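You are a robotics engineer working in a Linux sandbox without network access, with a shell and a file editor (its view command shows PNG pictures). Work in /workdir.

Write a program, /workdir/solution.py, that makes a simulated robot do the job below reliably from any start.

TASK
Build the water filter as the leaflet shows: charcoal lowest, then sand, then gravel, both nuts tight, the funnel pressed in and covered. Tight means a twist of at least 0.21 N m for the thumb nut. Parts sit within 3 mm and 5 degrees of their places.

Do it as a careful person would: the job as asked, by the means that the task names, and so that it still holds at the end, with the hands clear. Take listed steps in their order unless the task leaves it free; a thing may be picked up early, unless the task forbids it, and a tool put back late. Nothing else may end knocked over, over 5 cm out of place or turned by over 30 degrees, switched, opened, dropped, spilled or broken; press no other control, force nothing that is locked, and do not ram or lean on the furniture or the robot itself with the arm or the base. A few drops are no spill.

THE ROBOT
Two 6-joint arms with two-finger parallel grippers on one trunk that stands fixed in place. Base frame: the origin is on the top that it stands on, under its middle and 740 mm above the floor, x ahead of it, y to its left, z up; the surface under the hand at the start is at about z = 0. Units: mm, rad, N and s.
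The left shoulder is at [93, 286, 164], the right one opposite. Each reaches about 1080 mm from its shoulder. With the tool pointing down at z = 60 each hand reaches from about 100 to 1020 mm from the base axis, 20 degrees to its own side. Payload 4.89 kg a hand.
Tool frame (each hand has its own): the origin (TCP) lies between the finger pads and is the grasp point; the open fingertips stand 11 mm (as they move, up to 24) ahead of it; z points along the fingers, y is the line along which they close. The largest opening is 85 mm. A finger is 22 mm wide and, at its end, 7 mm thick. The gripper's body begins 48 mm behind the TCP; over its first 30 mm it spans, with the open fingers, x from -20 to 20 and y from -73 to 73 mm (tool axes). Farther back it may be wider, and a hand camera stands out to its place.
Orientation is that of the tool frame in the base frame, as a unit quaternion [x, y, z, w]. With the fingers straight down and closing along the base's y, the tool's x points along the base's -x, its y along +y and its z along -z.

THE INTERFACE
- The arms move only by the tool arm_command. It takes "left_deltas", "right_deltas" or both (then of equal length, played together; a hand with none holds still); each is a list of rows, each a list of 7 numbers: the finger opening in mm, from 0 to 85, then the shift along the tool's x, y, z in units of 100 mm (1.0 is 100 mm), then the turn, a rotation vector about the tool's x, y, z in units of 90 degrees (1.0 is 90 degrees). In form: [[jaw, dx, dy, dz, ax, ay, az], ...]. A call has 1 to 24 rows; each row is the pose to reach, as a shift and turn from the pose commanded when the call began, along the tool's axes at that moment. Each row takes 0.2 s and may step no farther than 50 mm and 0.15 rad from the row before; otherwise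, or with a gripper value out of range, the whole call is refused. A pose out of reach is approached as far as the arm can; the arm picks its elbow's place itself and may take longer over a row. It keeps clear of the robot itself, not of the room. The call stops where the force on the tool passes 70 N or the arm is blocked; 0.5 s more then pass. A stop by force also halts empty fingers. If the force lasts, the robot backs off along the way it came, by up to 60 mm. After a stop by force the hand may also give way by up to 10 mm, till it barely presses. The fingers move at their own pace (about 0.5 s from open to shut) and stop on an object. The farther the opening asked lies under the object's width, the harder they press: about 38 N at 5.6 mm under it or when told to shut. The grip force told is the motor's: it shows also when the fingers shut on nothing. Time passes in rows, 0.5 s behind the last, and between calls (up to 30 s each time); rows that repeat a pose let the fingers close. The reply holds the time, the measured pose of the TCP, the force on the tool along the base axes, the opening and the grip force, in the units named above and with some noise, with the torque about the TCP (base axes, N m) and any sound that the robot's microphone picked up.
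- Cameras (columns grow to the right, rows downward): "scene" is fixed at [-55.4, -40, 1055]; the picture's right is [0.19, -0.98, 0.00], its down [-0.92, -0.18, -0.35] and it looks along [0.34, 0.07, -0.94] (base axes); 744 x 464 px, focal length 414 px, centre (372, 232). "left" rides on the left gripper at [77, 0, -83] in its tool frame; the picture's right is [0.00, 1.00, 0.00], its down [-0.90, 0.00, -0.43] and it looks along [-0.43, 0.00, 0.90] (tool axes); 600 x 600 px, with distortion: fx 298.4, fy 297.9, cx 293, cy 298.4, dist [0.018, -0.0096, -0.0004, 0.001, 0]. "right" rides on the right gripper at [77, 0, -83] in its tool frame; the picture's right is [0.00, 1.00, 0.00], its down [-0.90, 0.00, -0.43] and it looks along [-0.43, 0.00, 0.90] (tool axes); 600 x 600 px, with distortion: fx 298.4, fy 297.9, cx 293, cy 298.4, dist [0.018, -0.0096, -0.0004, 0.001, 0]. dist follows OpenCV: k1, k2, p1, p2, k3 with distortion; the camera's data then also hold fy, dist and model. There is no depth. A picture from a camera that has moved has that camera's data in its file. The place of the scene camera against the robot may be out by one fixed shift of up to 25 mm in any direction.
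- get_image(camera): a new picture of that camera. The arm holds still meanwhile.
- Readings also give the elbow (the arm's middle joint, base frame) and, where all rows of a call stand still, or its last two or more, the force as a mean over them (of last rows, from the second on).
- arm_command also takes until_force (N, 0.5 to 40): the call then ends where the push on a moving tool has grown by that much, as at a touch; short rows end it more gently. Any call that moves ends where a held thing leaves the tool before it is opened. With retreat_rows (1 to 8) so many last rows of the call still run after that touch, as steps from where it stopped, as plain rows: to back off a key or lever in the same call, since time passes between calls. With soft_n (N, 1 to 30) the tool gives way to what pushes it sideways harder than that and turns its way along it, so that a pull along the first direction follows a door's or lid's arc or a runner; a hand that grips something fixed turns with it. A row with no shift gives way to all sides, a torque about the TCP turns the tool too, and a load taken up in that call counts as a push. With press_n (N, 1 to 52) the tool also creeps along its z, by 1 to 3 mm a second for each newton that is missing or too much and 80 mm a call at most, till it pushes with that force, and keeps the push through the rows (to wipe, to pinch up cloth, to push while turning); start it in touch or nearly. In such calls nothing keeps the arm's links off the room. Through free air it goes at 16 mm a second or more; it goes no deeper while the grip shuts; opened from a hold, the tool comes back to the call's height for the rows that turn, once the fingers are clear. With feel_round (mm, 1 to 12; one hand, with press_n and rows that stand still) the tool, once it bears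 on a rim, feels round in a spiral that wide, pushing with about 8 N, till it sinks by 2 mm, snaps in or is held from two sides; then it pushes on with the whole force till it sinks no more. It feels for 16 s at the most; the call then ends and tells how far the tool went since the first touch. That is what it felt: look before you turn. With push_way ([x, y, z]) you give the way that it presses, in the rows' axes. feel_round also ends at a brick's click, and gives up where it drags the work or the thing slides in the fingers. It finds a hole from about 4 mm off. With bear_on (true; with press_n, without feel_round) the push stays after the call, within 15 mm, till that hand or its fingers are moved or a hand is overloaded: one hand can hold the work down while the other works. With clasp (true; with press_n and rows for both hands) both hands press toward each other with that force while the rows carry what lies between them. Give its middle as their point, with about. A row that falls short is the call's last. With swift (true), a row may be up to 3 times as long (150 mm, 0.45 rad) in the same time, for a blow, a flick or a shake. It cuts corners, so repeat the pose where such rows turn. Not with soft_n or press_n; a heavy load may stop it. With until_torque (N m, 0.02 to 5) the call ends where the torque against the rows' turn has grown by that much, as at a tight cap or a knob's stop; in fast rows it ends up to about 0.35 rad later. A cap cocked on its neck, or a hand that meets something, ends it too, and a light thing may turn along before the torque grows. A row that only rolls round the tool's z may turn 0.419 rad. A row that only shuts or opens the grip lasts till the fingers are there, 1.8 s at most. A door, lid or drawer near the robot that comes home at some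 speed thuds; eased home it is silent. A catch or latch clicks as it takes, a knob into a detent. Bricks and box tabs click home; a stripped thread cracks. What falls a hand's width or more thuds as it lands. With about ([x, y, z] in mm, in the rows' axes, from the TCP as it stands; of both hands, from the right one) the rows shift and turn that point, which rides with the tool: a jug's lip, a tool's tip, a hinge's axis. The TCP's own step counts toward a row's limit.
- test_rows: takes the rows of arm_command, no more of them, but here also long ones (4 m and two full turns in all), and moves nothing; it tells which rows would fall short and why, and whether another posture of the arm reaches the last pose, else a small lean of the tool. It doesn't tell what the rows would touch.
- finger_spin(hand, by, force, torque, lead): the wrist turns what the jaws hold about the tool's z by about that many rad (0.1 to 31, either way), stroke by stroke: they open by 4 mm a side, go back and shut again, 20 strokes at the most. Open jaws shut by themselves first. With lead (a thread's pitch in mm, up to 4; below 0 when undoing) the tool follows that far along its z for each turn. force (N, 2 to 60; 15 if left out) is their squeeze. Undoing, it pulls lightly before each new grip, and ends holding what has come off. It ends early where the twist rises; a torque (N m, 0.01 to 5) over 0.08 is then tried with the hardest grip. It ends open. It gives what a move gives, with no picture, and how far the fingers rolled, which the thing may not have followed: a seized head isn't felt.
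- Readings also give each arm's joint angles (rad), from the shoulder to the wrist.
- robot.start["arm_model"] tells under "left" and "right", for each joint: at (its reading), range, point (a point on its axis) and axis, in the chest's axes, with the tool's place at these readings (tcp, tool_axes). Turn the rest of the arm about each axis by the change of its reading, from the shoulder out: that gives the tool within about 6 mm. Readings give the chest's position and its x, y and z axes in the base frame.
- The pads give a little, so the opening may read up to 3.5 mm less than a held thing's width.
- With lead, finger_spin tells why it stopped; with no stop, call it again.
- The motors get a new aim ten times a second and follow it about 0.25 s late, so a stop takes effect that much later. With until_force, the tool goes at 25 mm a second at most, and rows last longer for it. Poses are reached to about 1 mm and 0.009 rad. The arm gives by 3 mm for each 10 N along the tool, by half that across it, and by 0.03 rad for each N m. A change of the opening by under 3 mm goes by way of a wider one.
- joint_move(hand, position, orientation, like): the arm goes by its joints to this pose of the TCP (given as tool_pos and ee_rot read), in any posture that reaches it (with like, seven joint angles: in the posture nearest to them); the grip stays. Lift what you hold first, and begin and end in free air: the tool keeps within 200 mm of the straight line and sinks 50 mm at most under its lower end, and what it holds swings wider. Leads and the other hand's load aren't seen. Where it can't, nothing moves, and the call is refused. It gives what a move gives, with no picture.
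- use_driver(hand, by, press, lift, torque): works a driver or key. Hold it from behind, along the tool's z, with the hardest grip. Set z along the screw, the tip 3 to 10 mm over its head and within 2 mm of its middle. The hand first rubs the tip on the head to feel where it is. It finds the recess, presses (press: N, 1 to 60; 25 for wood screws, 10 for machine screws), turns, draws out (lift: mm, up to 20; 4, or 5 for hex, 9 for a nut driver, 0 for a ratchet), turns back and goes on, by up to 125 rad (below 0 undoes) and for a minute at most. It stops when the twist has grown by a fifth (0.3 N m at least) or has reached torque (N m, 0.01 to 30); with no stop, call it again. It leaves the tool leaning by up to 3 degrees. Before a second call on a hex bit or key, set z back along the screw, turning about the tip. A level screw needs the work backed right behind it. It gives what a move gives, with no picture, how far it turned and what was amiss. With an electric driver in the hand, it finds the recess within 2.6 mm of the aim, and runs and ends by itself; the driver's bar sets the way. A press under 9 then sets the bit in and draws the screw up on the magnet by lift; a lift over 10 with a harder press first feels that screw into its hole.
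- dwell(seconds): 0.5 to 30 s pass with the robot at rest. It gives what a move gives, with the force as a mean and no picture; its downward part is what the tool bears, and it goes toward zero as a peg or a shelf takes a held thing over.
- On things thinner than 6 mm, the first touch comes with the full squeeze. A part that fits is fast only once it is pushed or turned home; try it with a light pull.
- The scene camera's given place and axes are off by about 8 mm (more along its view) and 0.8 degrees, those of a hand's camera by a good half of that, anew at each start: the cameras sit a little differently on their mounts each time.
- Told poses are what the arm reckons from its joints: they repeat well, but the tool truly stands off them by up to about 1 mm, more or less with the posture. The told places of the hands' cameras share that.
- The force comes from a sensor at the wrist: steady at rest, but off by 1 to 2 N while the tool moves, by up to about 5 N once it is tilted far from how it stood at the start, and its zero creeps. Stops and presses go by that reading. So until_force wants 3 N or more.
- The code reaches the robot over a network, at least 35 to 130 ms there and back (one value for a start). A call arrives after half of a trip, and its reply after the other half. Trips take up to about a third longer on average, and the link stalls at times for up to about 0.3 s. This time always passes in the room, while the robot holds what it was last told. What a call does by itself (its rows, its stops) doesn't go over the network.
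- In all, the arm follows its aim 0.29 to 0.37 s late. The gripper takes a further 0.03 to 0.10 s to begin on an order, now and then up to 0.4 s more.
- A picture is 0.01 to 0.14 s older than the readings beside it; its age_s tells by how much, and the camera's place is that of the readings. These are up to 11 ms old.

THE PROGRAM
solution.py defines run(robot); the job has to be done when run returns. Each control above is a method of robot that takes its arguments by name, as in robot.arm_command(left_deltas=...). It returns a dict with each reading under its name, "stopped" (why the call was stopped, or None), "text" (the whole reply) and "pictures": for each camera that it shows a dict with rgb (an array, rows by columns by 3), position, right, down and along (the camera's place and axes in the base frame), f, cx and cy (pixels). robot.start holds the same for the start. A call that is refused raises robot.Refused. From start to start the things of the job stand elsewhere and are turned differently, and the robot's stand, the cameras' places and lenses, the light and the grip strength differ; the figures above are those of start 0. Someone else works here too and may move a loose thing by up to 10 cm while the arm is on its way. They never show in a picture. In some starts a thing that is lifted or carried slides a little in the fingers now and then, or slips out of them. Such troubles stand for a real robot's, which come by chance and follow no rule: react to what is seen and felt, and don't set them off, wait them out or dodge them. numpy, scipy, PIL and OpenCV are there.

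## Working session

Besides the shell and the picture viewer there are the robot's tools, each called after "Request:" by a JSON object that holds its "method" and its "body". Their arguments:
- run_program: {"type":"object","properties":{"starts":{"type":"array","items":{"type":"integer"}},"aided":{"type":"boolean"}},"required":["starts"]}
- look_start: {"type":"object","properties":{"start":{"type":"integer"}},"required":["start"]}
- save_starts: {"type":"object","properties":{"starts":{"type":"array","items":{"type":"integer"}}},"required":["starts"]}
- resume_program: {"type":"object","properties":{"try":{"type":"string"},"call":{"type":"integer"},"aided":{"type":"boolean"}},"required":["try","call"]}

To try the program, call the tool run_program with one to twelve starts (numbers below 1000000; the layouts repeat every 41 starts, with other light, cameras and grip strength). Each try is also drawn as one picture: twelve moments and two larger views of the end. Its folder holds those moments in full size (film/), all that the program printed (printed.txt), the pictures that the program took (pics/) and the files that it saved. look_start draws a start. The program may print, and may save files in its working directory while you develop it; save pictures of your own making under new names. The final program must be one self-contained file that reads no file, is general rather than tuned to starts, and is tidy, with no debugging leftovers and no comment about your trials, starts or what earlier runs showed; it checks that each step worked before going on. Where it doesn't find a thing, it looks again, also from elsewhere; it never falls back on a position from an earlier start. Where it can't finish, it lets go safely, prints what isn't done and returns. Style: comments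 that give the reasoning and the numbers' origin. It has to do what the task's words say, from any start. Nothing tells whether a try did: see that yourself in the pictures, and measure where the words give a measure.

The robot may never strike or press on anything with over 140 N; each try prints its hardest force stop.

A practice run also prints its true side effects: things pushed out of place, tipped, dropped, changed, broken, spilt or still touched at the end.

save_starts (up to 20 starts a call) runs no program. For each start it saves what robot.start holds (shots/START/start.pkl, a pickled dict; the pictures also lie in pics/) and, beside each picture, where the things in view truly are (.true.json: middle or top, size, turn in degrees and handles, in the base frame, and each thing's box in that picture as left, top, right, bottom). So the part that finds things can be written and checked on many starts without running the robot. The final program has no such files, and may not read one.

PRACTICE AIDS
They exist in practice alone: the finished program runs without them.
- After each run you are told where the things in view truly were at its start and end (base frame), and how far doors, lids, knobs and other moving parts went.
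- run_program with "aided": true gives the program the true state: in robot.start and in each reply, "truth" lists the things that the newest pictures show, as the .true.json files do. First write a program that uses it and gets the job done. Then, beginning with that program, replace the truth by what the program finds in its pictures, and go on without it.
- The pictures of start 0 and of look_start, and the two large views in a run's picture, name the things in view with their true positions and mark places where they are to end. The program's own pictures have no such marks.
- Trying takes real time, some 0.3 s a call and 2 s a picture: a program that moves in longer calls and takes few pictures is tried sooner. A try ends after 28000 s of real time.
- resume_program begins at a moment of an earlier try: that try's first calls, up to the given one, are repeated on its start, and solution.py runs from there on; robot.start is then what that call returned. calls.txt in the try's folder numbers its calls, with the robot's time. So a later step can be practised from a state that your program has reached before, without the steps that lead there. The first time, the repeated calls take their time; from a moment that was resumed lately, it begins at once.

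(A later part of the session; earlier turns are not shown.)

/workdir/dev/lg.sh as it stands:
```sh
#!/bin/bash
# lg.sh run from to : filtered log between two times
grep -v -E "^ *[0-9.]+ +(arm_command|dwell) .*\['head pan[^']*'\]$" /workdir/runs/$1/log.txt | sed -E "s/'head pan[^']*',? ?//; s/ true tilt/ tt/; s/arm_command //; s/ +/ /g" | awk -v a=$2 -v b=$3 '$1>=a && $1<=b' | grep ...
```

```bash
cd /workdir; ls; ls dev; wc -l src/*; dev/lg.sh 023_start33 0 790 170 | head -80
```

```text
cache
cache_old
dev
pics
runs
shots
solution.py
src
src_014
src_019
src_022
src_v1
start0
view
allsmoke.sh
base.py
build.sh
cam.py
data.py
dims.py
ed.py
exp1.py
exp2.py
exp3.py
exp4.py
exp5.py
exp6.py
exp7.py
exp8.py
exp9.py
fake.py
hough.py
kin.py
lg.sh
mk.sh
mkcache.py
sheet.py
show.py
smoke.py
sol.py
t1.py
t10.py
t11.py
t12.py
t13.py
t14.py
t15.py
t16.py
t17.py
t18.py
t19.py
t2.py
t20.py
t21.py
t22.py
t23.py
t24.py
t25.py
t26.py
t27.py
t28.py
t29.py
t3.py
t30.py
t31.py
t32.py
t33.py
t34.py
t35.py
t36.py
t37.py
t38.py
t39.py
t4.py
t40.py
t41.py
t42.py
t5.py
t6.py
t7.py
t8.py
t9.py
tools.py
truth.py
v.py
wrap.py
  104 src/10_geom.py
  227 src/20_shapes.py
  450 src/30_vision.py
   95 src/40_robot.py
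  154 src/45_hand.py
  293 src/50_room.py
  125 src/55_clear.py
  501 src/60_job.py
 1949 total
 12.2 survey:cup pic 0
 94.8 calibrate cpu 15 [array([-1.7, -7.3, -6.2]), array([ 0.7, 0.1, -6.2])]
 94.8 stand 0.70 at [282.9 -74.2 112.5] tilt 0.0 | err [ 0.9 -0.2 1.5] tt 0 dyaw 0.0
 94.8 stock cpu 47 stand 0.70 at [282.9 -74.2 111.5] tilt 0.0 | err [ 0.9 -0.2 0.5] tt 0 dyaw 0.0
 94.8 sand 0.72 at [ 422. -242.2 21.4] tilt 0.0 | err [ 1. -0.2 -0.6] tt 0
 94.8 top plate 0.51 at [419.6 37.6 19. ] tilt 7.6 | err [ 1.6 1.6 -1. ] tt 9 dyaw 0.7
 94.8 first nut 0.74 at [ 228.7 -371.7 7.5] tilt 0.0 | err [ 0.7 -0.7 -0.5] tt 0
 94.8 charcoal 0.78 at [ 113.7 -154.3 21.4] tilt 0.0 | err [ 0.7 -0.3 -0.6] tt 0
 94.8 gravel 0.66 at [ 380.4 -396.7 21.4] tilt 0.0 | err [ 0.4 -0.7 -0.6] tt 0
 94.8 lid 0.73 at [ 312.6 -251.5 13.5] tilt 0.0 | err [ 0.6 0.5 -0.5] tt 0
 94.8 cup 0.49 at [156.4 17.1 26. ] tilt 0.0 | err [1.4 0.1 0. ] tt 0
 94.8 MISSING spout plate {((212.0, 217.0, 18.0), 12)}
 94.8 MISSING first sleeve {((382.0, 272.0, 59.0), 0), ((391.0, 223.0, 59.0), 0)}
 94.8 MISSING second sleeve {((382.0, 272.0, 59.0), 0), ((391.0, 223.0, 59.0), 0)}
 94.8 MISSING second nut {((228.0, -371.0, 8.0), 0)}
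 94.8 MISSING funnel {((556.0, 231.0, 26.0), 0)}
 94.8 grasp:cup pic 12
 94.8 grip right w 54 spin 60 lean 0 tool lean 0 risk 0.0 prospect 26 bite 26.0 cpu 0.6 
 138.0 hover cup 0.71 at [156.2 17.3 26. ] tilt 0.0 | err [1.2 0.3 0. ] tt 0 moved [-0.1 0.2 0. ] [-0. 0. 0.]
 146.4 shut 53.7 27.4 [156.3 17.3 46.3] F [-0.3 0.4 1.1]
 148.7 insert:cup pic 13
 148.7 route 298 to [282.9 -74.2 297.5] cpu 0.2
 153.9 load cup 0.55 at [283.5 -74.4 276.6] tilt 0.1 | err [ 1.5 0.6 -0.4] tt 0 moved [-1.1 0. 0. ] [ 0. 0. -0.]
 153.9 slid? cup 0.67 at [283. -74.9 277.6] tilt 0.1 | err [1. 0.1 0.6] tt 0 moved [ 0.6 -0. -1.1] [ 0. 0.2 -0. ]
 153.9 stand 0.78 at [282.4 -74.2 111.8] tilt 0.0 | err [ 0.4 -0.2 0.8] tt 0 dyaw 0.1
 167.0 load cup 0.67 at [282.2 -74. 51.6] tilt 0.1 | err [1.2 0. 0.6] tt 0 moved [0.1 0.2 0. ] [ 0. -0. -0.]
 167.0 slid? cup 0.59 at [282.5 -73.7 49.9] tilt 0.5 | err [ 1.5 0.3 -1.1] tt 0 moved [-0.5 -0. 1.7] [ 0. 0.4 -0. ]
 167.0 stand 0.69 at [282.2 -74. 111.5] tilt 0.1 | err [ 0.2 -0. 0.5] tt 0 dyaw 0.0
 171.1 {'until_force': 4} [281.9, -74.4, 58.3] F [0.0, 0.3, 0.6] w 53.7 ['stopped in row 7 (right hand): TOUCH']
 171.1 lower True height 0.9
 174.0 inspect:cup pic 15
 175.2 stand 0.72 at [282.3 -73.8 111.6] tilt 0.1 | err [0.3 0.2 0.6] tt 0 dyaw 0.0
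 175.2 off [-0.3 -0.8 0.5] cup 0.77 at [282. -74.6 38.6] tilt 0.0 | err [1. 0.4 0.6] tt 0
 175.2 survey:spout plate pic 16
 259.0 stand 0.64 at [282.8 -74.5 112.2] tilt 0.1 | err [ 0.8 -0.5 1.2] tt 0 dyaw 0.1
 259.0 cands funnel []
 259.0 cands second nut []
 259.0 cands spout plate [(0.4, [537.0, -93.0, 31.0], 25)]
 259.0 cands first sleeve []
 259.0 stock cpu 19 stand 0.64 at [282.8 -74.5 111.5] tilt 0.0 | err [ 0.8 -0.5 0.5] tt 0 dyaw 0.1
 259.0 spout plate 0.40 at [537.5 -93.1 31.4] tilt 24.6 | err [ 325.5 -310.1 13.4] tt 12 dyaw -4.9
 259.0 MISSING first sleeve {((382.0, 272.0, 59.0), 0), ((391.0, 223.0, 59.0), 0)}
 259.0 MISSING second sleeve {((382.0, 272.0, 59.0), 0), ((391.0, 223.0, 59.0), 0)}
 259.0 MISSING second nut {((228.0, -371.0, 8.0), 0)}
 259.0 MISSING funnel {((556.0, 231.0, 26.0), 0)}
 259.0 grasp:spout plate pic 28
 259.0 grip left w 24 spin -135 lean 0 tool lean 25 risk 0.0 prospect 26 bite 5.6 cpu 0.4 
 291.3 hover spout plate 0.29 at [526.1 -78.1 31.4] tilt 24.6 | err [ 314.1 -295.1 13.4] tt 12 dyaw -2.4 moved [18.3 3.9 -2.5] [-0.5 0.9 -2.3]
 291.3 grip left w 24 spin -135 lean 0 tool lean 25 risk 0.0 prospect 26 bite 5.6 cpu 0.4 
 295.6 hover spout plate 0.25 at [525.1 -74.1 31.4] tilt 24.6 | err [ 313.1 -291.1 13.4] tt 12 dyaw -1.3 moved [3.3 2.4 0.3] [-0.2 0.4 -1. ]
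 295.6 PRINT spout plate: it is not where it was
 295.6 survey:spout plate pic 30
 381.8 stand 0.64 at [282.8 -74.6 112.2] tilt 0.1 | err [ 0.8 -0.6 1.2] tt 0 dyaw 0.1
 381.8 cands funnel []
 381.8 cands second nut []
 381.8 cands spout plate []
 381.8 cands first sleeve []
 381.8 stock cpu 42 stand 0.64 at [282.8 -74.6 111.5] tilt 0.0 | err [ 0.8 -0.6 0.5] tt 0 dyaw 0.1
 381.8 MISSING spout plate {((212.0, 217.0, 18.0), 12)}
 381.8 MISSING first sleeve {((382.0, 272.0, 59.0), 0), ((391.0, 223.0, 59.0), 0)}
 381.8 MISSING second sleeve {((382.0, 272.0, 59.0), 0), ((391.0, 223.0, 59.0), 0)}
 381.8 MISSING second nut {((228.0, -371.0, 8.0), 0)}
 381.8 MISSING funnel {((556.0, 231.0, 26.0), 0)}
 506.1 stand 0.63 at [282.7 -74.3 112.2] tilt 0.1 | err [ 0.7 -0.3 1.2] tt 0 dyaw 0.2
 506.1 cands funnel []
 506.1 cands second nut []
 506.1 cands spout plate []
 506.1 cands first sleeve [(0.5, [537.0, -248.0, 19.0], 90)]
 506.1 stock cpu 103 stand 0.63 at [282.7 -74.3 111.5] tilt 0.0 | err [ 0.7 -0.3 0.5] tt 0 dyaw 0.2
 506.1 MISSING spout plate {((212.0, 217.0, 18.0), 12)}
 506.1 MISSING second sleeve {((382.0, 272.0, 59.0), 0), ((391.0, 223.0, 59.0), 0)}
 506.1 MISSING second nut {((228.0, -371.0, 8.0), 0)}
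 506.1 MISSING funnel {((556.0, 231.0, 26.0), 0)}
 615.5 stand 0.64 at [282.8 -74.5 112.2] tilt 0.1 | err [ 0.8 -0.5 1.2] tt 0 dyaw 0.1
 615.5 cands funnel []
 615.5 cands second nut []
 615.5 cands spout plate []
 615.5 cands second sleeve []
 615.5 stock cpu 37 stand 0.64 at [282.8 -74.5 111.5] tilt 0.0 | err [ 0.8 -0.5 0.5] tt 0 dyaw 0.1
 615.5 MISSING spout plate {((212.0, 217.0, 18.0), 12)}
```

```bash
cd /workdir; ls runs/023_start33 runs/023_start33/pics | head -70; cat src/30_vision.py
```

```text
runs/023_start33:
calls.txt
film
film.png
log.pkl
log.txt
pics
printed.txt
solution.py

runs/023_start33/pics:
000_left.json
000_left.png
000_right.json
000_right.png
000_scene.json
000_scene.png
013_left.json
013_left.png
018_left.json
018_left.png
023_left.json
023_left.png
027_left.json
027_left.png
032_left.json
032_left.png
037_left.json
037_left.png
049_right.json
049_right.png
054_right.json
054_right.png
059_right.json
059_right.png
063_right.json
063_right.png
068_right.json
068_right.png
073_right.json
073_right.png
081_right.json
081_right.png
092_right.json
092_right.png
098_right.json
098_right.png
105_right.json
105_right.png
111_right.json
111_right.png
115_right.json
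115_right.png
120_right.json
120_right.png
124_right.json
124_right.png
129_right.json
129_right.png
133_right.json
133_right.png
144_left.json
144_left.png
148_left.json
148_left.png
153_left.json
153_left.png
157_left.json
157_left.png
161_left.json
# ---------------------------------------------------------------------------------------------
# Vision: a shape's edges are projected into the hand cameras' pictures and laid on their edges.
# ---------------------------------------------------------------------------------------------

# Tints are log(red / green) and log(blue / green), which shadows leave alone. These are the
# parts' tints less that of the wooden table, so that a camera's colour cast drops out.
WOOD, GREY, RED, BLUE, YELLOW = range(5)
TINTS = np.array([(0, 0), (-0.16, 0.23), (0.9, 0.15), (-0.45, 0.7), (-0.03, -0.24)], np.float32)


def tint(rgb):
    level = np.log(rgb + 8)
    return level[..., ::2] - level[..., 1:2]


def camera_pose(picture):
    axes = np.stack([picture['right'], picture['down'], picture['along']], 1)
    return pose(picture['position'], Rotation.from_matrix(axes).as_matrix())


class Lens:
    """A hand camera. 'told' is its given place on the tool, 'mount' the calibrated one."""

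    def __init__(self, picture, tool):
        self.told = inverse(tool) @ camera_pose(picture)
        self.focal = np.array([picture['f'], picture.get('fy', picture['f'])], np.float32)
        self.centre = np.array([picture['cx'], picture['cy']], np.float32)
        self.size = picture['rgb'].shape[1::-1]
        K = np.array([[self.focal[0], 0, self.centre[0]], [0, self.focal[1], self.centre[1]], [0, 0, 1]])
        dist = np.array(picture.get('dist', np.zeros(5)), float)
        self.maps = cv2.initUndistortRectifyMap(K, dist, None, K, self.size, cv2.CV_32FC1)
        self.mount, self.woods = self.told, []

    def pixels(self, points):
        """Pixels of points in the camera's frame."""
        return points[..., :2] / np.maximum(points[..., 2:], 1) * self.focal + self.centre

    def beside(self, things, camera):
        """The pixels that none of the things covers, for the camera at this pose."""
        clear = np.zeros(self.size[::-1], np.uint8)
        clear[2:-2, 2:-2] = 1
        for thing in things:
            for solid in thing.shape.solids:
                points = apply(inverse(camera) @ thing.pose, solid.skin())
                points = points[points[:, 2] > 20]
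                if len(points) > 2:
                    cv2.fillConvexPoly(clear, cv2.convexHull(self.pixels(points).astype(np.int32)), 0)
        return cv2.erode(clear, np.ones((7, 7), np.uint8)) > 0


class View:
    """One picture, freed of distortion, with the tool's pose when it was taken."""

    def __init__(self, lens, picture, opening):
        self.lens, self.opening = lens, round(opening)
        self.tool = camera_pose(picture) @ inverse(lens.told)
        raw = np.asarray(picture['rgb'], np.float32)
        rgb = cv2.remap(raw, *lens.maps, cv2.INTER_CUBIC, borderMode=cv2.BORDER_REPLICATE)
        self.rgb = cv2.GaussianBlur(np.clip(rgb, 0, 255), (0, 0), 0.6)
        tints = tint(self.rgb[::6, ::6]).reshape(-1, 2)
        warm = tints[np.abs(tints[:, 0] - tints[:, 1] - 0.6) < 0.3]
        if len(warm) > 0.15 * len(tints):
            lens.woods.append(np.median(warm, 0))

    @cached_property
    def hues(self):
        """For each hue, the pixels that have it. An overexposed pixel may be of any part's hue."""
        tints = tint(cv2.GaussianBlur(self.rgb, (0, 0), 1.0)) - np.median(self.lens.woods, 0)
        nearest = np.argmin([np.square(tints - t).sum(2) for t in TINTS], 0)
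        glare = self.rgb[..., 0] > 248
        return np.array([(nearest == hue) | (glare & (hue != WOOD)) for hue in range(len(TINTS))])

    def since(self, earlier, known):
        """This view with hues only where it differs from an earlier one from the same place, and
        with the known things masked. The arm comes back to a place to within a few pixels; the
        corners of a square on the table lay one picture on the other."""
        square = grid((-60, -60), (60, 60), 120) + self.camera[:3, 3] * FLAT
        warp = cv2.getPerspectiveTransform(*(view.pixels(square).astype(np.float32) for view in (earlier, self)))
        before = cv2.warpPerspective(earlier.rgb, warp, self.lens.size, borderMode=cv2.BORDER_REPLICATE)
        now, before = np.log(self.rgb + 20), np.log(before + 20)
        now = now - np.median(now - before)
        near = np.ones((5, 5), np.uint8)
        changed = (np.maximum(now - cv2.dilate(before, near), cv2.erode(before, near) - now) > 0.06).any(2)
        news = copy.copy(self)
        news.hues = self.hues & (cv2.dilate(changed.astype(np.uint8), near) > 0)
        news.clear = self.clear & self.lens.beside(known, self.camera)
        return news

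    @cached_property
    def sharp(self):
        """Edge directions as doubled angles: length 1 at a clear edge, 0 where there is none."""
        level = np.log(cv2.GaussianBlur(self.rgb, (0, 0), 0.6) + 20)
        gradient = (cv2.Sobel(level, -1, 1, 0) + 1j * cv2.Sobel(level, -1, 0, 1)) / 8
        square = (gradient ** 2).mean(2)
        parts = (square.real, square.imag, (np.abs(gradient) ** 2).mean(2))
        real, imag, power = (cv2.GaussianBlur(p, (0, 0), 0.7) for p in parts)
        # Wood grain and shadows change by under 3 % a pixel; a part's edge changes by more.
        return ((real + 1j * imag) / (power + 0.03 ** 2)).astype(np.complex64)

    @cached_property
    def soft(self):
        """The same, spread over some pixels for a coarse search."""
        field = 1.5 * ndimage.gaussian_filter(self.sharp, 2.5)
        return field / np.maximum(np.abs(field), 1)

    @cached_property
    def clear(self):
        """The pixels that the hand itself does not cover."""
        return self.lens.beside([Thing(gripper(self.opening), self.tool)], self.camera)

    @property
    def camera(self):
        return self.tool @ self.lens.mount

    def pixels(self, points):
        return self.lens.pixels(apply(inverse(self.camera), points))

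    def cells(self, pixels):
        column, row = (np.clip(pixels[..., i] + 0.5, 0, self.lens.size[i] - 1).astype(np.intp)
                       for i in (0, 1))
        return row, column

    def shows(self, points):
        return self.clear[self.cells(self.pixels(points))]

    def colours(self, points):
        return self.rgb[self.cells(self.pixels(points))]


class Thing:
    """A shape at a pose. 'score' is the share of its visible edges that the pictures bore out."""

    def __init__(self, shape, where, score=0.0):
        self.shape, self.pose, self.score = shape, where, score

    @property
    def middle(self):
        return apply(self.pose, self.shape.middle)

    @property
    def tilt(self):
        return angle_between(self.pose[:3, 2], UP)

    @cached_property
    def skin(self):
        return apply(self.pose, self.shape.skin)

    def distance(self, points):
        return self.shape.distance(apply(inverse(self.pose), points))


def rough_scores(shape, poses, views, hue=None, soft=False):
    """How well the shape's edges, and its hue if given, agree with the views at each of many poses."""
    stride = max(1, (len(shape.edges) + 2 * len(shape.flanks)) // (50 if soft else 120))
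    total, count = np.zeros((2, len(poses)))
    for view, first in itertools.product(views, range(0, len(poses), 4000)):
        placed = (inverse(view.camera) @ poses[first:first + 4000]).astype(np.float32)
        rotations, origins = placed[:, :3, :3].transpose(0, 2, 1), placed[:, None, :3, 3]
        share = shown = np.ones(len(placed), bool)
        if hue is not None:
            cells = view.cells(view.lens.pixels(shape.core @ rotations + origins))
            clear = view.clear[cells]
            shown = clear.mean(1) > 0.6
            share = (view.hues[hue][cells] & clear).sum(1) / np.maximum(clear.sum(1), 1)
        count[first:first + 4000] += shown
        worth = np.flatnonzero(shown & (share > 0.3))
        rotations, origins = rotations[worth], origins[worth]
        points, tangents, facing = shape.outline(-(rotations @ origins.transpose(0, 2, 1))[..., 0], stride)
        points, tangents = points @ rotations + origins, tangents @ rotations
        run = tangents[..., :2] * points[..., 2:] - points[..., :2] * tangents[..., 2:]
        run = run[..., 0] + 1j * run[..., 1]
        cells = view.cells(view.lens.pixels(points))
        agree = -((view.soft if soft else view.sharp)[cells] * run.conj() / (run + 1e-6)).real
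        counted = facing & view.clear[cells]
        agree = (agree * counted).sum(1) / np.maximum(counted.sum(1), 0.7 * facing.sum(1) + 1)
        total[first + worth] += agree * np.minimum(share[worth] + 0.3, 1)
    # The extra half view keeps a place that few views show from winning by luck.
    return total / (count + 0.5)


def visible_edges(thing, view, others):
    """The thing's edge points and tangents, in its own frame, that nothing hides in this view."""
    eye = view.camera[:3, 3]
    points, tangents, seen = (v[0] for v in thing.shape.outline(apply(inverse(thing.pose), eye)[None]))
    world = apply(thing.pose, points)
    pixels = view.pixels(world)
    seen = seen & ((pixels > 5) & (pixels < np.subtract(view.lens.size, 6))).all(1)
    for cover in (thing, Thing(gripper(view.opening), view.tool), *others):
        back = inverse(cover.pose)
        seen[seen] = ~cover.shape.hides(apply(back, world[seen]), apply(back, eye))
    return points[seen], tangents[seen]


def match_edges(where, points, tangents, view, span):
    """For each edge point: the direction across the edge in the picture, how many pixels that way
    the picture's edge lies, and how clear it is."""
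    to_camera = inverse(view.camera) @ where
    p, t = apply(to_camera, points), tangents @ to_camera[:3, :3].T
    along = unit(t[:, :2] * p[:, 2:] - p[:, :2] * t[:, 2:])
    across = along[:, ::-1] * (1, -1)
    steps = np.arange(-span - 1, span + 1.01, 0.5)
    line = view.lens.pixels(p)[:, None] + across[:, None] * steps[:, None]
    strips = [cv2.remap(view.rgb, (line + along[:, None] * side).astype(np.float32), None,
                        cv2.INTER_LINEAR, borderMode=cv2.BORDER_REPLICATE) for side in (-1, 0, 1)]
    profile = sum(strips) / 3
    slope = norm(profile[:, 2:] - profile[:, :-2]) / math.sqrt(3)
    sideways = norm(strips[2] - strips[0])[:, 2:-2] / (2 * math.sqrt(3))
    before, here, after = slope[:, :-2], slope[:, 1:-1], slope[:, 2:]
    contrast = np.maximum(here - sideways, 0) / (profile[:, 2:-2].mean(2) + 30)
    clearness = contrast ** 2 / (contrast ** 2 + 0.035 ** 2) * ((here >= before) & (here > after))
    best = (clearness * np.exp(-(steps[2:-2] / span) ** 2)).argmax(1)
    pick = np.arange(len(p)), best
    bend = np.minimum(before[pick] + after[pick] - 2 * here[pick], -1e-3)
    offset = steps[2:-2][best] + np.clip(0.25 * (before[pick] - after[pick]) / bend, -0.25, 0.25)
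    return across, offset, clearness[pick]


def edge_motion(where, points, across, view):
    """How many pixels each point moves across its edge with a twist of the thing."""
    to_camera = inverse(view.camera) @ where
    p = apply(to_camera, points)
    pull = across * view.lens.focal / p[:, 2:]
    pull = np.column_stack([pull, -(pull * p[:, :2]).sum(1) / p[:, 2]]) @ to_camera[:3, :3]
    return np.hstack([pull, np.cross(points, pull)])


def fit(thing, views, slack, others=(), spans=(3, 2, 1.5), frame=None):
    """The thing moved onto the pictures' edges. slack is how far it may plausibly be off, as a
    twist of the frame (the base's axes at its middle, if none is given); spans are the widths of
    the search, in pixels, round by round. others may hide it."""
    where = frame = pose(thing.middle) if frame is None else frame
    stiffness = 1 / (np.square(slack) + 1e-10)
    ride, edges = inverse(frame) @ thing.pose, []
    for view in views:
        points, tangents = visible_edges(thing, view, others)
        if len(points) >= 15:
            edges.append((view, apply(ride, points), tangents @ ride[:3, :3].T))
    agreement = []
    for span in np.repeat(spans, 3):
        drift = inverse(frame) @ where
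        H, g = np.diag(stiffness), -stiffness * np.append(drift[:3, 3], rotvec(drift))
        agreement = []
        for view, points, tangents in edges:
            across, offset, clearness = match_edges(where, points, tangents, view, span)
            J = edge_motion(where, points, across, view)
            # Neighbouring points err alike, so a view counts for 30 measurements at most.
            weight = 2 * clearness / (1 + (offset / (0.4 * span)) ** 2) * min(30 / len(points), 1)
            H, g = H + J.T @ (J * weight[:, None]), g + J.T @ (weight * offset)
            # A few edge points agree by chance, so a scrap of the thing counts for less.
            agreement.append(np.sum(clearness * np.exp(-(offset / 1.2) ** 2)) / (len(points) + 8))
        where = where @ twist(np.linalg.solve(H, g))
    # An arm or an unknown thing may hide it in some views, so the worst third does not count.
    best = sorted(agreement)[len(agreement) // 3:]
    return Thing(thing.shape, where @ ride, float(np.mean(best)) if best else 0.0)


def locate(shape, guesses, views, slack, others=(), hue=None, frame=None):
    """The thing as the views show it near these guessed poses: rounds of ever smaller random
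    twists bring it within the few pixels from which a fit takes hold."""
    poses, dice = np.array(guesses), np.random.default_rng(0)
    pivot = pose(apply(poses[0], shape.middle)) if frame is None else frame
    count = max(400, 2400 // max(len(views), 1))
    for scale in (1.0, 0.8, 0.6, 0.45, 0.3, 0.2):
        steps = pivot @ twists(dice.normal(size=(count, 6)) * slack * scale) @ inverse(pivot)
        poses = np.concatenate([poses, steps @ poses[dice.integers(len(poses), size=count)]])
        poses = poses[np.argsort(-rough_scores(shape, poses, views, hue, soft=scale > 0.7))[:12]]
    return fit(Thing(shape, poses[0]), views, np.multiply(slack, 0.5), others, frame=frame)


def showing(views, thing):
    return [view for view in views if view.shows(apply(thing.pose, thing.shape.core)).mean() > 0.5]


def leeway(thing):
    """How far a coarse guess at a resting thing may be off. Plates often lean on the parts holder;
    a round thing rests at the tilt that its shape sets, and pictures show a small change only faintly."""
    if SOLE in thing.shape.solids:
        return 4, 4, 0, 0, 0, 0.04
    if thing.shape.period:
        return 4, 4, 4, 0.15, 0.15, 0.05
    return 4, 4, 2, 0, 0, 0.12 * math.sin(thing.tilt)


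def settled(shape, hue, guesses, views, others=(), snug=False):
    """A resting thing as many views show it. One within 2.5 mm of the table stands on it, and a
    snug one can't be far from the first guess."""
    guess = Thing(shape, guesses[0])
    views = showing(views, guess)
    thing = (fit(guess, views, (1, 1, 1, 0, 0, 0), others) if snug
             else locate(shape, guesses, views, leeway(guess), others, hue))
    lowest = thing.skin[:, 2].min()
    if lowest < 2.5:
        thing = fit(Thing(shape, shift(0, 0, -lowest) @ thing.pose), views, (2, 2, 0, 0, 0, 0), others, (2, 1.5))
    thing.score *= min(hue_share(thing, hue, views) + 0.4, 1)
    return right_way_round(thing, views)


# Two parts have the same outline from both ends. For each: its height, the radii at which its
# ends are read, and a ratio of brightness that only its upper end exceeds. A cup's flat foot varies
# by some 10 % and its mouth by 30 % or more; the nipple's mesh is under half as bright as the spout.
TWO_FACED = {CUP: (52, (6, 13, 20), 1.22), SPOUT_PLATE: (26, (2, 4, 19), 1.6)}


def turned_over(thing, height):
    return Thing(thing.shape, thing.pose @ shift(0, 0, height) @ turn(math.pi, 0, 0), thing.score)


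def right_way_round(thing, views):
    """Settles which end is up, for the parts whose outline leaves that open."""
    if thing.shape is TOP_PLATE:
        # To leave out a collar that is there costs the fit little; to put in one that isn't, 0.16.
        return max(thing, turned_over(thing, SLAB), key=lambda way: (
            fit(way, views, (1, 1, 1, 0.01, 0.01, 0.01)).score + 0.08 * (way.tilt < 90 * DEG)))
    if thing.shape not in TWO_FACED:
        return thing
    (height, radii, ratio), votes = TWO_FACED[thing.shape], 0
    for view, (z, way) in itertools.product(views, ((height, 1), (0, -1))):
        disc = apply(thing.pose, np.concatenate([circle(radius, z)[:, 0] for radius in radii]))
        if way * unit(view.camera[:3, 3] - disc.mean(0)) @ thing.pose[:3, 2] > 0.3 and view.shows(disc).all():
            dark, bright = np.percentile(view.colours(disc).mean(1) + 10, (15, 85))
            votes += way if bright > ratio * dark else -way
    return turned_over(thing, height) if votes < 0 else thing


def grounded(shape, attitude):
    """The shift that sets the shape on the table in this attitude, its middle over the origin."""
    x, y, _ = apply(attitude, shape.middle)
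    return shift(-x, -y, -apply(attitude, shape.skin)[:, 2].min())


def resting(shape, tilt=0):
    """Poses in which the shape rests at this tilt, in degrees. The headings lie so close that its
    ends move 9 mm from one to the next."""
    tipped = grounded(shape, turn(tilt * DEG, 0, 0)) @ turn(tilt * DEG, 0, 0)
    period = shape.period if tilt % 180 == 0 else 2 * math.pi
    count = max(1, math.ceil(period * shape.reach / 9))
    return np.array([turn(0, 0, period * k / count) @ tipped for k in range(count)])


def search(shape, hue, attitudes, places, views, others=(), tries=6):
    """Likely poses of the shape, best first, from trying each attitude at each place."""
    middles = places + UP * np.mean(attitudes[:, 2, :3] @ shape.core.mean(0) + attitudes[:, 2, 3])
    shown, matched = np.zeros((2, len(places)))
    for view in views:
        near_hue = cv2.dilate(view.hues[hue].astype(np.uint8), np.ones((25, 25), np.uint8))
        shown += view.shows(middles)
        matched += view.shows(middles) * near_hue[view.cells(view.pixels(middles))]
    places = places[matched > 0.55 * shown]
    poses = np.tile(attitudes.astype(np.float32), (len(places), 1, 1, 1))
    poses[..., :3, 3] += places[:, None]
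    poses = poses.reshape(-1, 4, 4)
    scores = rough_scores(shape, poses, views, hue, soft=True)
    poses = poses[np.argsort(-scores)[:min(8000, np.sum(scores > 0.05))]].astype(float)
    for other in others:
        cores = shape.core @ poses[:, :3, :3].transpose(0, 2, 1) + poses[:, None, :3, 3]
        poses = poses[other.distance(cores).min(1) > 0]
    found = []
    for _ in range(tries):
        if not len(poses):
            break
        middles = poses[:, :3, :3] @ shape.middle + poses[:, :3, 3]
        same = norm(middles - middles[0]) < 0.3 * shape.reach + 8
        same &= poses[:, :3, 2] @ poses[0, :3, 2] > 0.85
        if shape.period:
            same &= np.abs(poses[:, :3, 0] @ poses[0, :3, 0]) > 0.95
        found.append(settled(shape, hue, poses[same][:12], views, others))
        poses = poses[~same]
    return distinct(found, others)


def distinct(things, others=()):
    """The things, best first, without those that a better one or one of the others rules out.
    Of two round things that fit about as well, the upright one is the likelier."""
    kept = []
    for thing in sorted(things, key=lambda t: -t.score - 0.06 * (t.tilt < 45 * DEG and not t.shape.period)):
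        if not any(overlap(thing, other) for other in (*kept, *others)):
            kept.append(thing)
    return kept


def hue_share(thing, hue, views):
    core = apply(thing.pose, thing.shape.core)
    tinted = [view.hues[hue][view.cells(view.pixels(core))][view.shows(core)] for view in views]
    return sum(map(np.sum, tinted)) / max(sum(map(len, tinted)), 1)


def standing_out(thing, hue, views):
    """By how much more the hue fills the thing's outline than a band round it, from -1 to 1."""
    views, around = showing(views, thing), []
    for view in views:
        outside = view.lens.beside([thing], view.camera)
        band = outside & view.clear & ~ndimage.binary_erosion(outside, iterations=5)
        around.extend(view.hues[hue][band])
    return hue_share(thing, hue, views) - np.mean(around or [1])


def overlap(a, b):
    """Whether two things would have to pass through each other."""
    if norm(a.middle - b.middle) > a.shape.reach + b.shape.reach:
        return False
    # Thin walls can coincide without cutting each other, but no two parts share their middle.
    if norm(a.middle - b.middle) < 14 and max(a.shape.reach, b.shape.reach) < STAND.reach:
        return True
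    return min(np.mean(a.distance(b.skin) > -2), np.mean(b.distance(a.skin) > -2)) < 0.97


def grid(low, high, step, levels=(0.0,)):
    """Places that cover a rectangle, on the table or at these levels."""
    lines = [np.arange(a, b + step / 2, step) for a, b in zip(low, high)]
    return np.stack(np.meshgrid(*lines, levels, indexing='ij'), -1).reshape(-1, 3)


def calibrate(things, views):
    """Moves each camera's mount, and the things along the table, till all views agree.
    things are (thing, hue) and stand on the table."""
    lenses = list({view.lens: None for view in views})
    sightings = []
    for (k, (thing, hue)), view in itertools.product(enumerate(things), views):
        if not view.shows(apply(thing.pose, thing.shape.core)).all():
            continue
        # The given mounts are off by some 5 mm and half a degree: up to 14 mm on the table.
        poses = np.array([pose(p) @ thing.pose for p in grid((-14, -14), (14, 14), 2)])
        guess = poses[rough_scores(thing.shape, poses, [view], hue).argmax()]
        slack = (3, 3, 3, 0.01, 0.01, 0.04) if thing.shape is STAND else (3, 3, 1, 0, 0, 0)
        seen = fit(Thing(thing.shape, guess), [view], slack)
        if seen.score > 0.33:
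            points, tangents = visible_edges(seen, view, ())
            across, offset, clearness = match_edges(seen.pose, points, tangents, view, 1.5)
            aim = (view.pixels(apply(seen.pose, points)) * across).sum(1) + offset
            sightings.append((k, view, points, across, aim, np.sqrt(clearness)))

    def unpack(x):
        """The unknowns are scaled so that 5 is a usual error for each."""
        moves, slides = x[:6 * len(lenses)].reshape(-1, 6), x[6 * len(lenses):].reshape(-1, 3)
        for lens, move in zip(lenses, moves):
            lens.mount = lens.told @ twist(move * (1, 1, 1, 0.002, 0.002, 0.002))
        return [t.pose @ twist((dx, dy, 0, 0, 0, a / 100)) for (t, _), (dx, dy, a) in zip(things, slides)]

    def errors(x):
        poses = unpack(x)
        return np.concatenate([x / 5] + [
            weight * ((view.pixels(apply(poses[k], points)) * across).sum(1) - aim)
            for k, view, points, across, aim, weight in sightings])

    x = np.zeros(6 * len(lenses) + 3 * len(things))
    for loss in ('soft_l1', 'cauchy'):
        x = least_squares(errors, x, loss=loss, f_scale=0.5, max_nfev=20).x
    return [(Thing(thing.shape, where), hue) for (thing, hue), where in zip(things, unpack(x))]
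```

```bash
cd /workdir; cat src/50_room.py
```

```text
# ---------------------------------------------------------------------------------------------
# The parts in the leaflet's order, and the table with all that stands on it.
# ---------------------------------------------------------------------------------------------

SPINS = tuple(np.arange(24) * 15 * DEG)


@dataclass(frozen=True)
class Hold:
    """A place by which a part can be held: round unless it allows only some spins of the hand."""
    width: float
    height: float   # of that place in the part
    depth: float    # how far past it the fingertips go
    along: float = 0.0
    spins: tuple = SPINS

    def grip(self, spin, lean):
        """A tool pose in the part's frame; with no lean the fingers point down the part's axis."""
        return downward(self.along, 0, self.height, spin, lean) @ shift(0, 0, self.depth - tip_reach(self.width))


@dataclass(eq=False)
class Part:
    name: str
    shape: Shape
    hue: int
    seat: tuple         # x and z of its foot in the stand's frame
    entry: float        # how far over its place of rest it first meets the filter
    holds: tuple        # best first
    tilts: tuple        # the tilts, in degrees, at which it can lie other than upright
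    releases: tuple     # the tilts at which it may be let go on the table, best first
    thread: float = 0   # how far over its seat it comes to rest, to be screwed down from there

    def seats(self, height=0.0):
        """Its seat in the stand's frame, at each turn that it may have there."""
        x, z = self.seat
        return [shift(x, 0, z + height) @ turn(0, 0, a) for a in (SPINS[::12] if self.shape.period else SPINS)]


def plate_kind(shape, boss, mid_plane):
    """A plate's round boss leaves the hand free to turn clear of the rods. Its edges, near either
    end, serve to turn it over."""
    edges = (Hold(54, mid_plane, 8, along, SPINS[::12]) for along in (-56, -32, 32, 56))
    return dict(shape=shape, holds=(boss, *edges), tilts=(180,), releases=(0, 30, 45, 60, 180))


# The seats follow from the parts' heights, stacked on the sole and on the rods' shoulders. Grips
# go as deep as the part or the 37 mm pads allow.
CAN_KIND = dict(tilts=(90, 180), releases=(0, 20, 90, 180))
CARTRIDGE_KIND = dict(shape=CARTRIDGE, entry=7, holds=(Hold(52, 23, 13),), **CAN_KIND)
SLEEVE_KIND = dict(shape=SLEEVE, entry=135, holds=tuple(Hold(20, z, 13) for z in (92, 60, 28)),
                   tilts=(90,), releases=(0, 90))
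NUT_KIND = dict(shape=NUT, entry=11, holds=(Hold(30, 10, 6),), tilts=(90, 180), releases=(0, 90, 180), thread=7.5)
PARTS = (
    Part('cup', CUP, GREY, (0, 12), 6, (Hold(54, 39, 13),), **CAN_KIND),
    Part('spout plate', hue=GREY, seat=(0, 71), entry=143, **plate_kind(SPOUT_PLATE, Hold(24, 20.5, 3.2), 13)),
    Part('charcoal', hue=GREY, seat=(0, 88), **CARTRIDGE_KIND),
    Part('sand', hue=YELLOW, seat=(0, 124), **CARTRIDGE_KIND),
    Part('gravel', hue=GREY, seat=(0, 160), **CARTRIDGE_KIND),
    Part('first sleeve', hue=GREY, seat=(ROD_X, 88), **SLEEVE_KIND),
    Part('second sleeve', hue=GREY, seat=(-ROD_X, 88), **SLEEVE_KIND),
    Part('top plate', hue=BLUE, seat=(0, 196.5), entry=26.5, **plate_kind(TOP_PLATE, Hold(32, 14, 5.3), 4)),
    Part('first nut', hue=YELLOW, seat=(ROD_X, 204.5), **NUT_KIND),
    Part('second nut', hue=YELLOW, seat=(-ROD_X, 204.5), **NUT_KIND),
    Part('funnel', FUNNEL, RED, (0, 205.8), 9, (Hold(58, 41, 13),), (62, 90, 180), (0, 62, 90, 180)),
    Part('lid', LID, GREY, (0, 250.5), 7.5, (Hold(16, 19, 7.5), Hold(59, 9, 8)), (145, 180),
         (0, 20, 40, 145, 180)),
)
NAMED = {part.name: part for part in PARTS}


@lru_cache(None)
def filter_shape(count):
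    """The stand with so many parts built in, and those of its edges that mostly show from above."""
    members = [(STAND, 0, 0), *((part.shape, *part.seat) for part in PARTS[:count])]
    solids = STAND.solids + [Shifted(solid, (x, 0, z)) for shape, x, z in members[1:] for solid in shape.solids]
    edges = np.concatenate([shape.edges + np.outer((1, 0, 0, 0), (x, 0, z)) for shape, x, z in members])
    hidden = np.mean([Shape(solids).hides(edges[:, 0], eye) for eye in circle(9, 18)[::2, 0] * 25], 0)
    flanks = [shape.flanks + (x, 0, 0, z, 0, 0) for shape, x, z in members]
    return Shape(solids, [edges[hidden < 0.6]], flanks, period=math.pi)


TABLE_TOP = (-20, -560), (660, 640)     # the part of it between the robot and the wall
ALL_ROUND = (-130, -800), (700, 680)    # with the rest, to which a part may roll
TALL = 290.0                            # over the leaflet, the tallest thing on the table
WALL_X = 715.0
# A part's fit scores 0.5 to 0.85, that to clutter mostly under 0.35. To the parts holder's straight
# rails a plate or a lying sleeve may fit with nearly 0.5, or PLAIN with the bonus for a fallen part.
BELIEVED, SURE, PLAIN = 0.36, 0.47, 0.57


class Relief:
    """How high unknown things may stand over each place: up to the lowest point through which some
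    picture shows the table's wood. What no picture clears counts as tall."""
    LOW, HIGH, CELL = (-120, -720), (760, 760), 10

    def __init__(self, views=(), known=()):
        self.places = grid(self.LOW, self.HIGH, self.CELL)
        self.size = np.subtract(self.HIGH, self.LOW) // self.CELL + 1
        heights = np.full(len(self.places), TALL)
        for view in views:
            wood = cv2.erode((view.hues[WOOD] & view.clear).astype(np.uint8), np.ones((3, 3), np.uint8))
            for z in np.arange(0, TALL, 15):
                heights[(heights > z) & (wood[view.cells(view.pixels(self.places + z * UP))] > 0)] = z
        modelled = np.zeros(self.size, bool)
        for thing in known:
            modelled[self.cells(thing.skin)] = True
        heights = heights.reshape(self.size) * ~ndimage.binary_dilation(modelled, iterations=2)
        # The leaflet leans back at 70 degrees, and the foot of so steep a face is hard to see.
        slope = self.CELL * math.tan(70 * DEG) * np.arange(self.size[0])[:, None]
        self.heights = ndimage.maximum_filter(np.minimum.accumulate(heights - slope) + slope, 3)

    def cells(self, points):
        index = np.round((points[:, :2] - self.LOW) / self.CELL).astype(int)
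        return tuple(np.clip(index, 0, self.size - 1).T)

    def depth(self, points):
        """How deep under it each point lies."""
        return self.heights[self.cells(points)] - points[:, 2]

    def free_places(self, things):
        """Places on bare table, each with its distance from the nearest thing."""
        taken = self.heights > 0
        for thing in things:
            taken[self.cells(thing.skin)] = True
        return self.places, self.CELL * ndimage.distance_transform_edt(~taken).ravel()


class Table:
    """What the pictures have shown. 'loose' gives the thing for each part whose place is known,
    'taken_from' where the others were last seen, 'lifted_from' where a hand last got hold of them.
    'seated' lists the parts that are built in, 'letdowns' what proved other than it looked."""

    def __init__(self):
        self.stand, self.loose, self.taken_from, self.lifted_from, self.seated = None, {}, {}, {}, []
        self.relief, self.first_views, self.letdowns = Relief(), (), []

    def build_in(self, part):
        self.seated.append(part)
        self.stand = Thing(filter_shape(len(self.seated)), self.stand.pose)

    def things(self, but=None):
        loose = [thing for part, thing in self.loose.items() if part is not but]
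        return [self.stand, *loose] if self.stand else loose

    def height_in_seat(self, part):
        """How far over its seat a loose part is, or infinity if it isn't in line with the seat."""
        off = inverse(self.stand.pose @ part.seats()[0]) @ self.loose[part].pose
        askew = abs(wrap(heading(off), math.pi)) if part.shape.period else 0
        return off[2, 3] if norm(off[:2, 3]) < 3.5 and max(askew, self.loose[part].tilt) < 5 * DEG else math.inf

    def find_stand(self, views):
        shape = filter_shape(len(self.seated))
        found = search(shape, GREY, resting(shape), grid((40, -300), (540, 300), 7), views, tries=3)
        if not found or found[0].score < 0.8 * BELIEVED:
            raise Setback('the stand is not to be seen')
        # The stand looks the same from both ends; it keeps the end from which its seats count.
        flipped = self.stand and found[0].pose[:3, 0] @ self.stand.pose[:3, 0] < 0
        self.stand = Thing(shape, found[0].pose @ turn(0, 0, math.pi if flipped else 0))

    def calibrate(self, views):
        """Sets the cameras' mounts right by the stand and the cartridges, which are plain to see."""
        self.find_stand(views)
        marks = [(self.stand, GREY)]
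        for hue, count in ((YELLOW, 1), (GREY, 2)):
            found = search(CARTRIDGE, hue, resting(CARTRIDGE), grid(*TABLE_TOP, 7), views, [self.stand],
                           tries=2 * count + 1)
            marks += [(Thing(CARTRIDGE, shift(*thing.middle[:2], 0)), hue) for thing in found[:count]]
        self.stand = calibrate(calibrate(marks, views), views)[0][0]

    def sight_stand(self, views, others=()):
        """Puts the stand where these views show it. Returns it as seen: afloat by the cameras' own
        errors in height and tilt, so that those drop out against a part in the same picture."""
        def fitted(guess):
            return fit(guess, views, (4, 4, 1, 0.004, 0.004, 0.03), others, (5, 3, 2, 1.5))

        shape, seen = self.stand.shape, fitted(self.stand)
        if seen.score < 0.6:
            # It is loose, and a part that feels for its way in can drag it by some 10 mm.
            nudged = fitted(locate(shape, [self.stand.pose], views, (5, 5, 0, 0, 0, 0.07), others))
            # Where a load hides most of it, a wrong place can fit as well as the right one.
            seen = nudged if nudged.score > seen.score + 0.12 else seen
        if seen.score < BELIEVED:
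            self.find_stand(views)
            seen = fitted(self.stand)
        if seen.score < 0.8 * BELIEVED:
            raise Setback('the stand does not look as it should')
        self.stand = Thing(shape, shift(*seen.middle[:2], 0) @ turn(0, 0, heading(seen.pose)), seen.score)
        return seen

    def take_stock(self, views):
        """Confirms what is known, and searches for the rest."""
        if not self.first_views:
            self.first_views = [copy.copy(view) for view in views]
            self.calibrate(views)
        self.sight_stand(views)
        for part, thing in list(self.loose.items()):
            seen = settled(part.shape, part.hue, [thing.pose], views, self.things(part))
            if seen.score > max(0.75 * thing.score, 0.8 * BELIEVED):
                self.loose[part] = seen
            else:
                self.take(part)
        # Coloured parts come first, then the grey ones from the most to the least distinct.
        for name in ('sand', 'top plate', 'funnel', 'first nut', 'charcoal', 'spout plate', 'first sleeve',
                     'lid', 'cup'):
            kind = NAMED[name]
            missing = [part for part in PARTS if (part.shape, part.hue) == (kind.shape, kind.hue)
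                       and part not in self.loose and part not in self.seated]
            if missing:
                found = self.search_for(missing[0], len(missing), views)
                if name == 'charcoal':
                    found.sort(key=lambda thing: filling_brightness(thing, views))
                    if len(found) == 1 and filling_brightness(found[0], views) > -0.9:
                        missing.reverse()
                self.loose.update(zip(missing, found))
        self.relief = Relief(views, self.things())

    def there_from_the_start(self, thing, views):
        before, now = (fit(thing, showing(pictures, thing), (1, 1, 1, 0, 0, 0)).score
                       for pictures in (self.first_views, views))
        return before > 0.75 * now

    def search_for(self, part, count, views):
        """The likeliest things of the part's kind."""
        shape, found = part.shape, []
        things = self.things() + [Thing(other.shape, self.stand.pose @ other.seats()[0]) for other in self.seated
                                  if other.shape is shape]
        lost, thorough = part in self.taken_from, len(views) > len(self.first_views)

        def note(thing, pictures, least, discount=0.0):
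            # A part that has fallen shows its edges less well, but it stands out from the table.
            thing.score += 0.2 * standing_out(thing, part.hue, pictures) if lost else 0
            if thing.score > max(least, PLAIN if lost and shape.period else 0):
                found.append(thing)
            thing.score -= discount + sum(
                0.08 + 0.07 * (abs(thing.tilt - other.tilt) < 0.7) for other in self.letdowns
                if other.shape is shape and norm(thing.middle - other.middle) < 0.4 * shape.reach)

        def hunt(tilts, area, levels, pictures, least, discount=0.0):
            for tilt in tilts:
                for thing in search(shape, part.hue, resting(shape, tilt), grid(*area, 7, levels), pictures,
                                    things, 2 * count + 3):
                    # What has lain still all along is not the part that was in the hand.
                    if part not in self.lifted_from or not self.there_from_the_start(thing, views):
                        note(thing, pictures, least, discount)

        def enough(least):
            return sum(thing.score > least for thing in distinct(found, things)) >= count

        # The parts holder is 5 mm thick, and its rails for the plates stand higher.
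        levels = (0, 12) if shape.period else (2,)
        if not lost:
            # Clutter easily passes for a lying part, so that needs more views and a better fit.
            hunt([0], TABLE_TOP, levels, views, BELIEVED)
            if thorough and not enough(BELIEVED):
                hunt(part.tilts, TABLE_TOP, levels, views, SURE)
            return distinct(found, things)[:count]
        # A part that got away may be back in its place, or on the way into its seat.
        for place in (places[part] for places in (self.taken_from, self.lifted_from) if part in places):
            note(settled(shape, part.hue, [place], views, things), views, BELIEVED)
        way_in = np.array([self.stand.pose @ part.seats(height)[0]
                           for height in np.arange(0, part.thread + part.entry + 1, 2)])
        way_in = way_in[np.argsort(-rough_scores(shape, way_in, views))[:4]]
        note(settled(shape, part.hue, way_in, views, things, snug=shape is SLEEVE), views, BELIEVED)
        # Else it lies where the pictures have changed. Failing that, it is in the stand, or was
        # overlooked. Till all viewpoints have been tried, only a plain sighting counts.
        news = [view.since(first, things) for view in views for first in self.first_views
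                if view.lens is first.lens and alike(view.tool, first.tool, 0.05, 3)]
        tilts, least = (0, *part.tilts), SURE if thorough else PLAIN
        hunt(tilts, ALL_ROUND, levels, news, least - 0.1 * thorough)
        if not enough(SURE + 0.18):
            middle, ledges = self.stand.middle[:2], {12, 88, part.seat[1], ROD_TOP if shape.period else 12}
            hunt(tilts, (middle - 80, middle + 80), sorted(ledges), views, least, 0.1)
        if not enough(BELIEVED):
            hunt(tilts, TABLE_TOP, levels, views, least, 0.1)
        return [Thing(shape, thing.pose, max(thing.score - 0.2, 0)) for thing in distinct(found, things)[:count]]

    def take(self, part):
        self.taken_from[part] = self.loose.pop(part).pose

    def doubt(self, part):
        """Drops a sighting that the hand could not bear out, so that others come before it."""
        self.letdowns.append(self.loose[part])
        self.take(part)


def filling_brightness(cartridge, views):
    """A cartridge's top against its white nipple: charcoal gives about -1.3 and gravel -0.5."""
    top, nipple = (apply(cartridge.pose, circle(r, z)[:, 0]) for r, z in ((20, 36), (9.3, 43)))
    return np.median([np.log(view.colours(top).mean() / view.colours(nipple).mean())
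                      for view in views if view.shows(top).all()] or [0])
```

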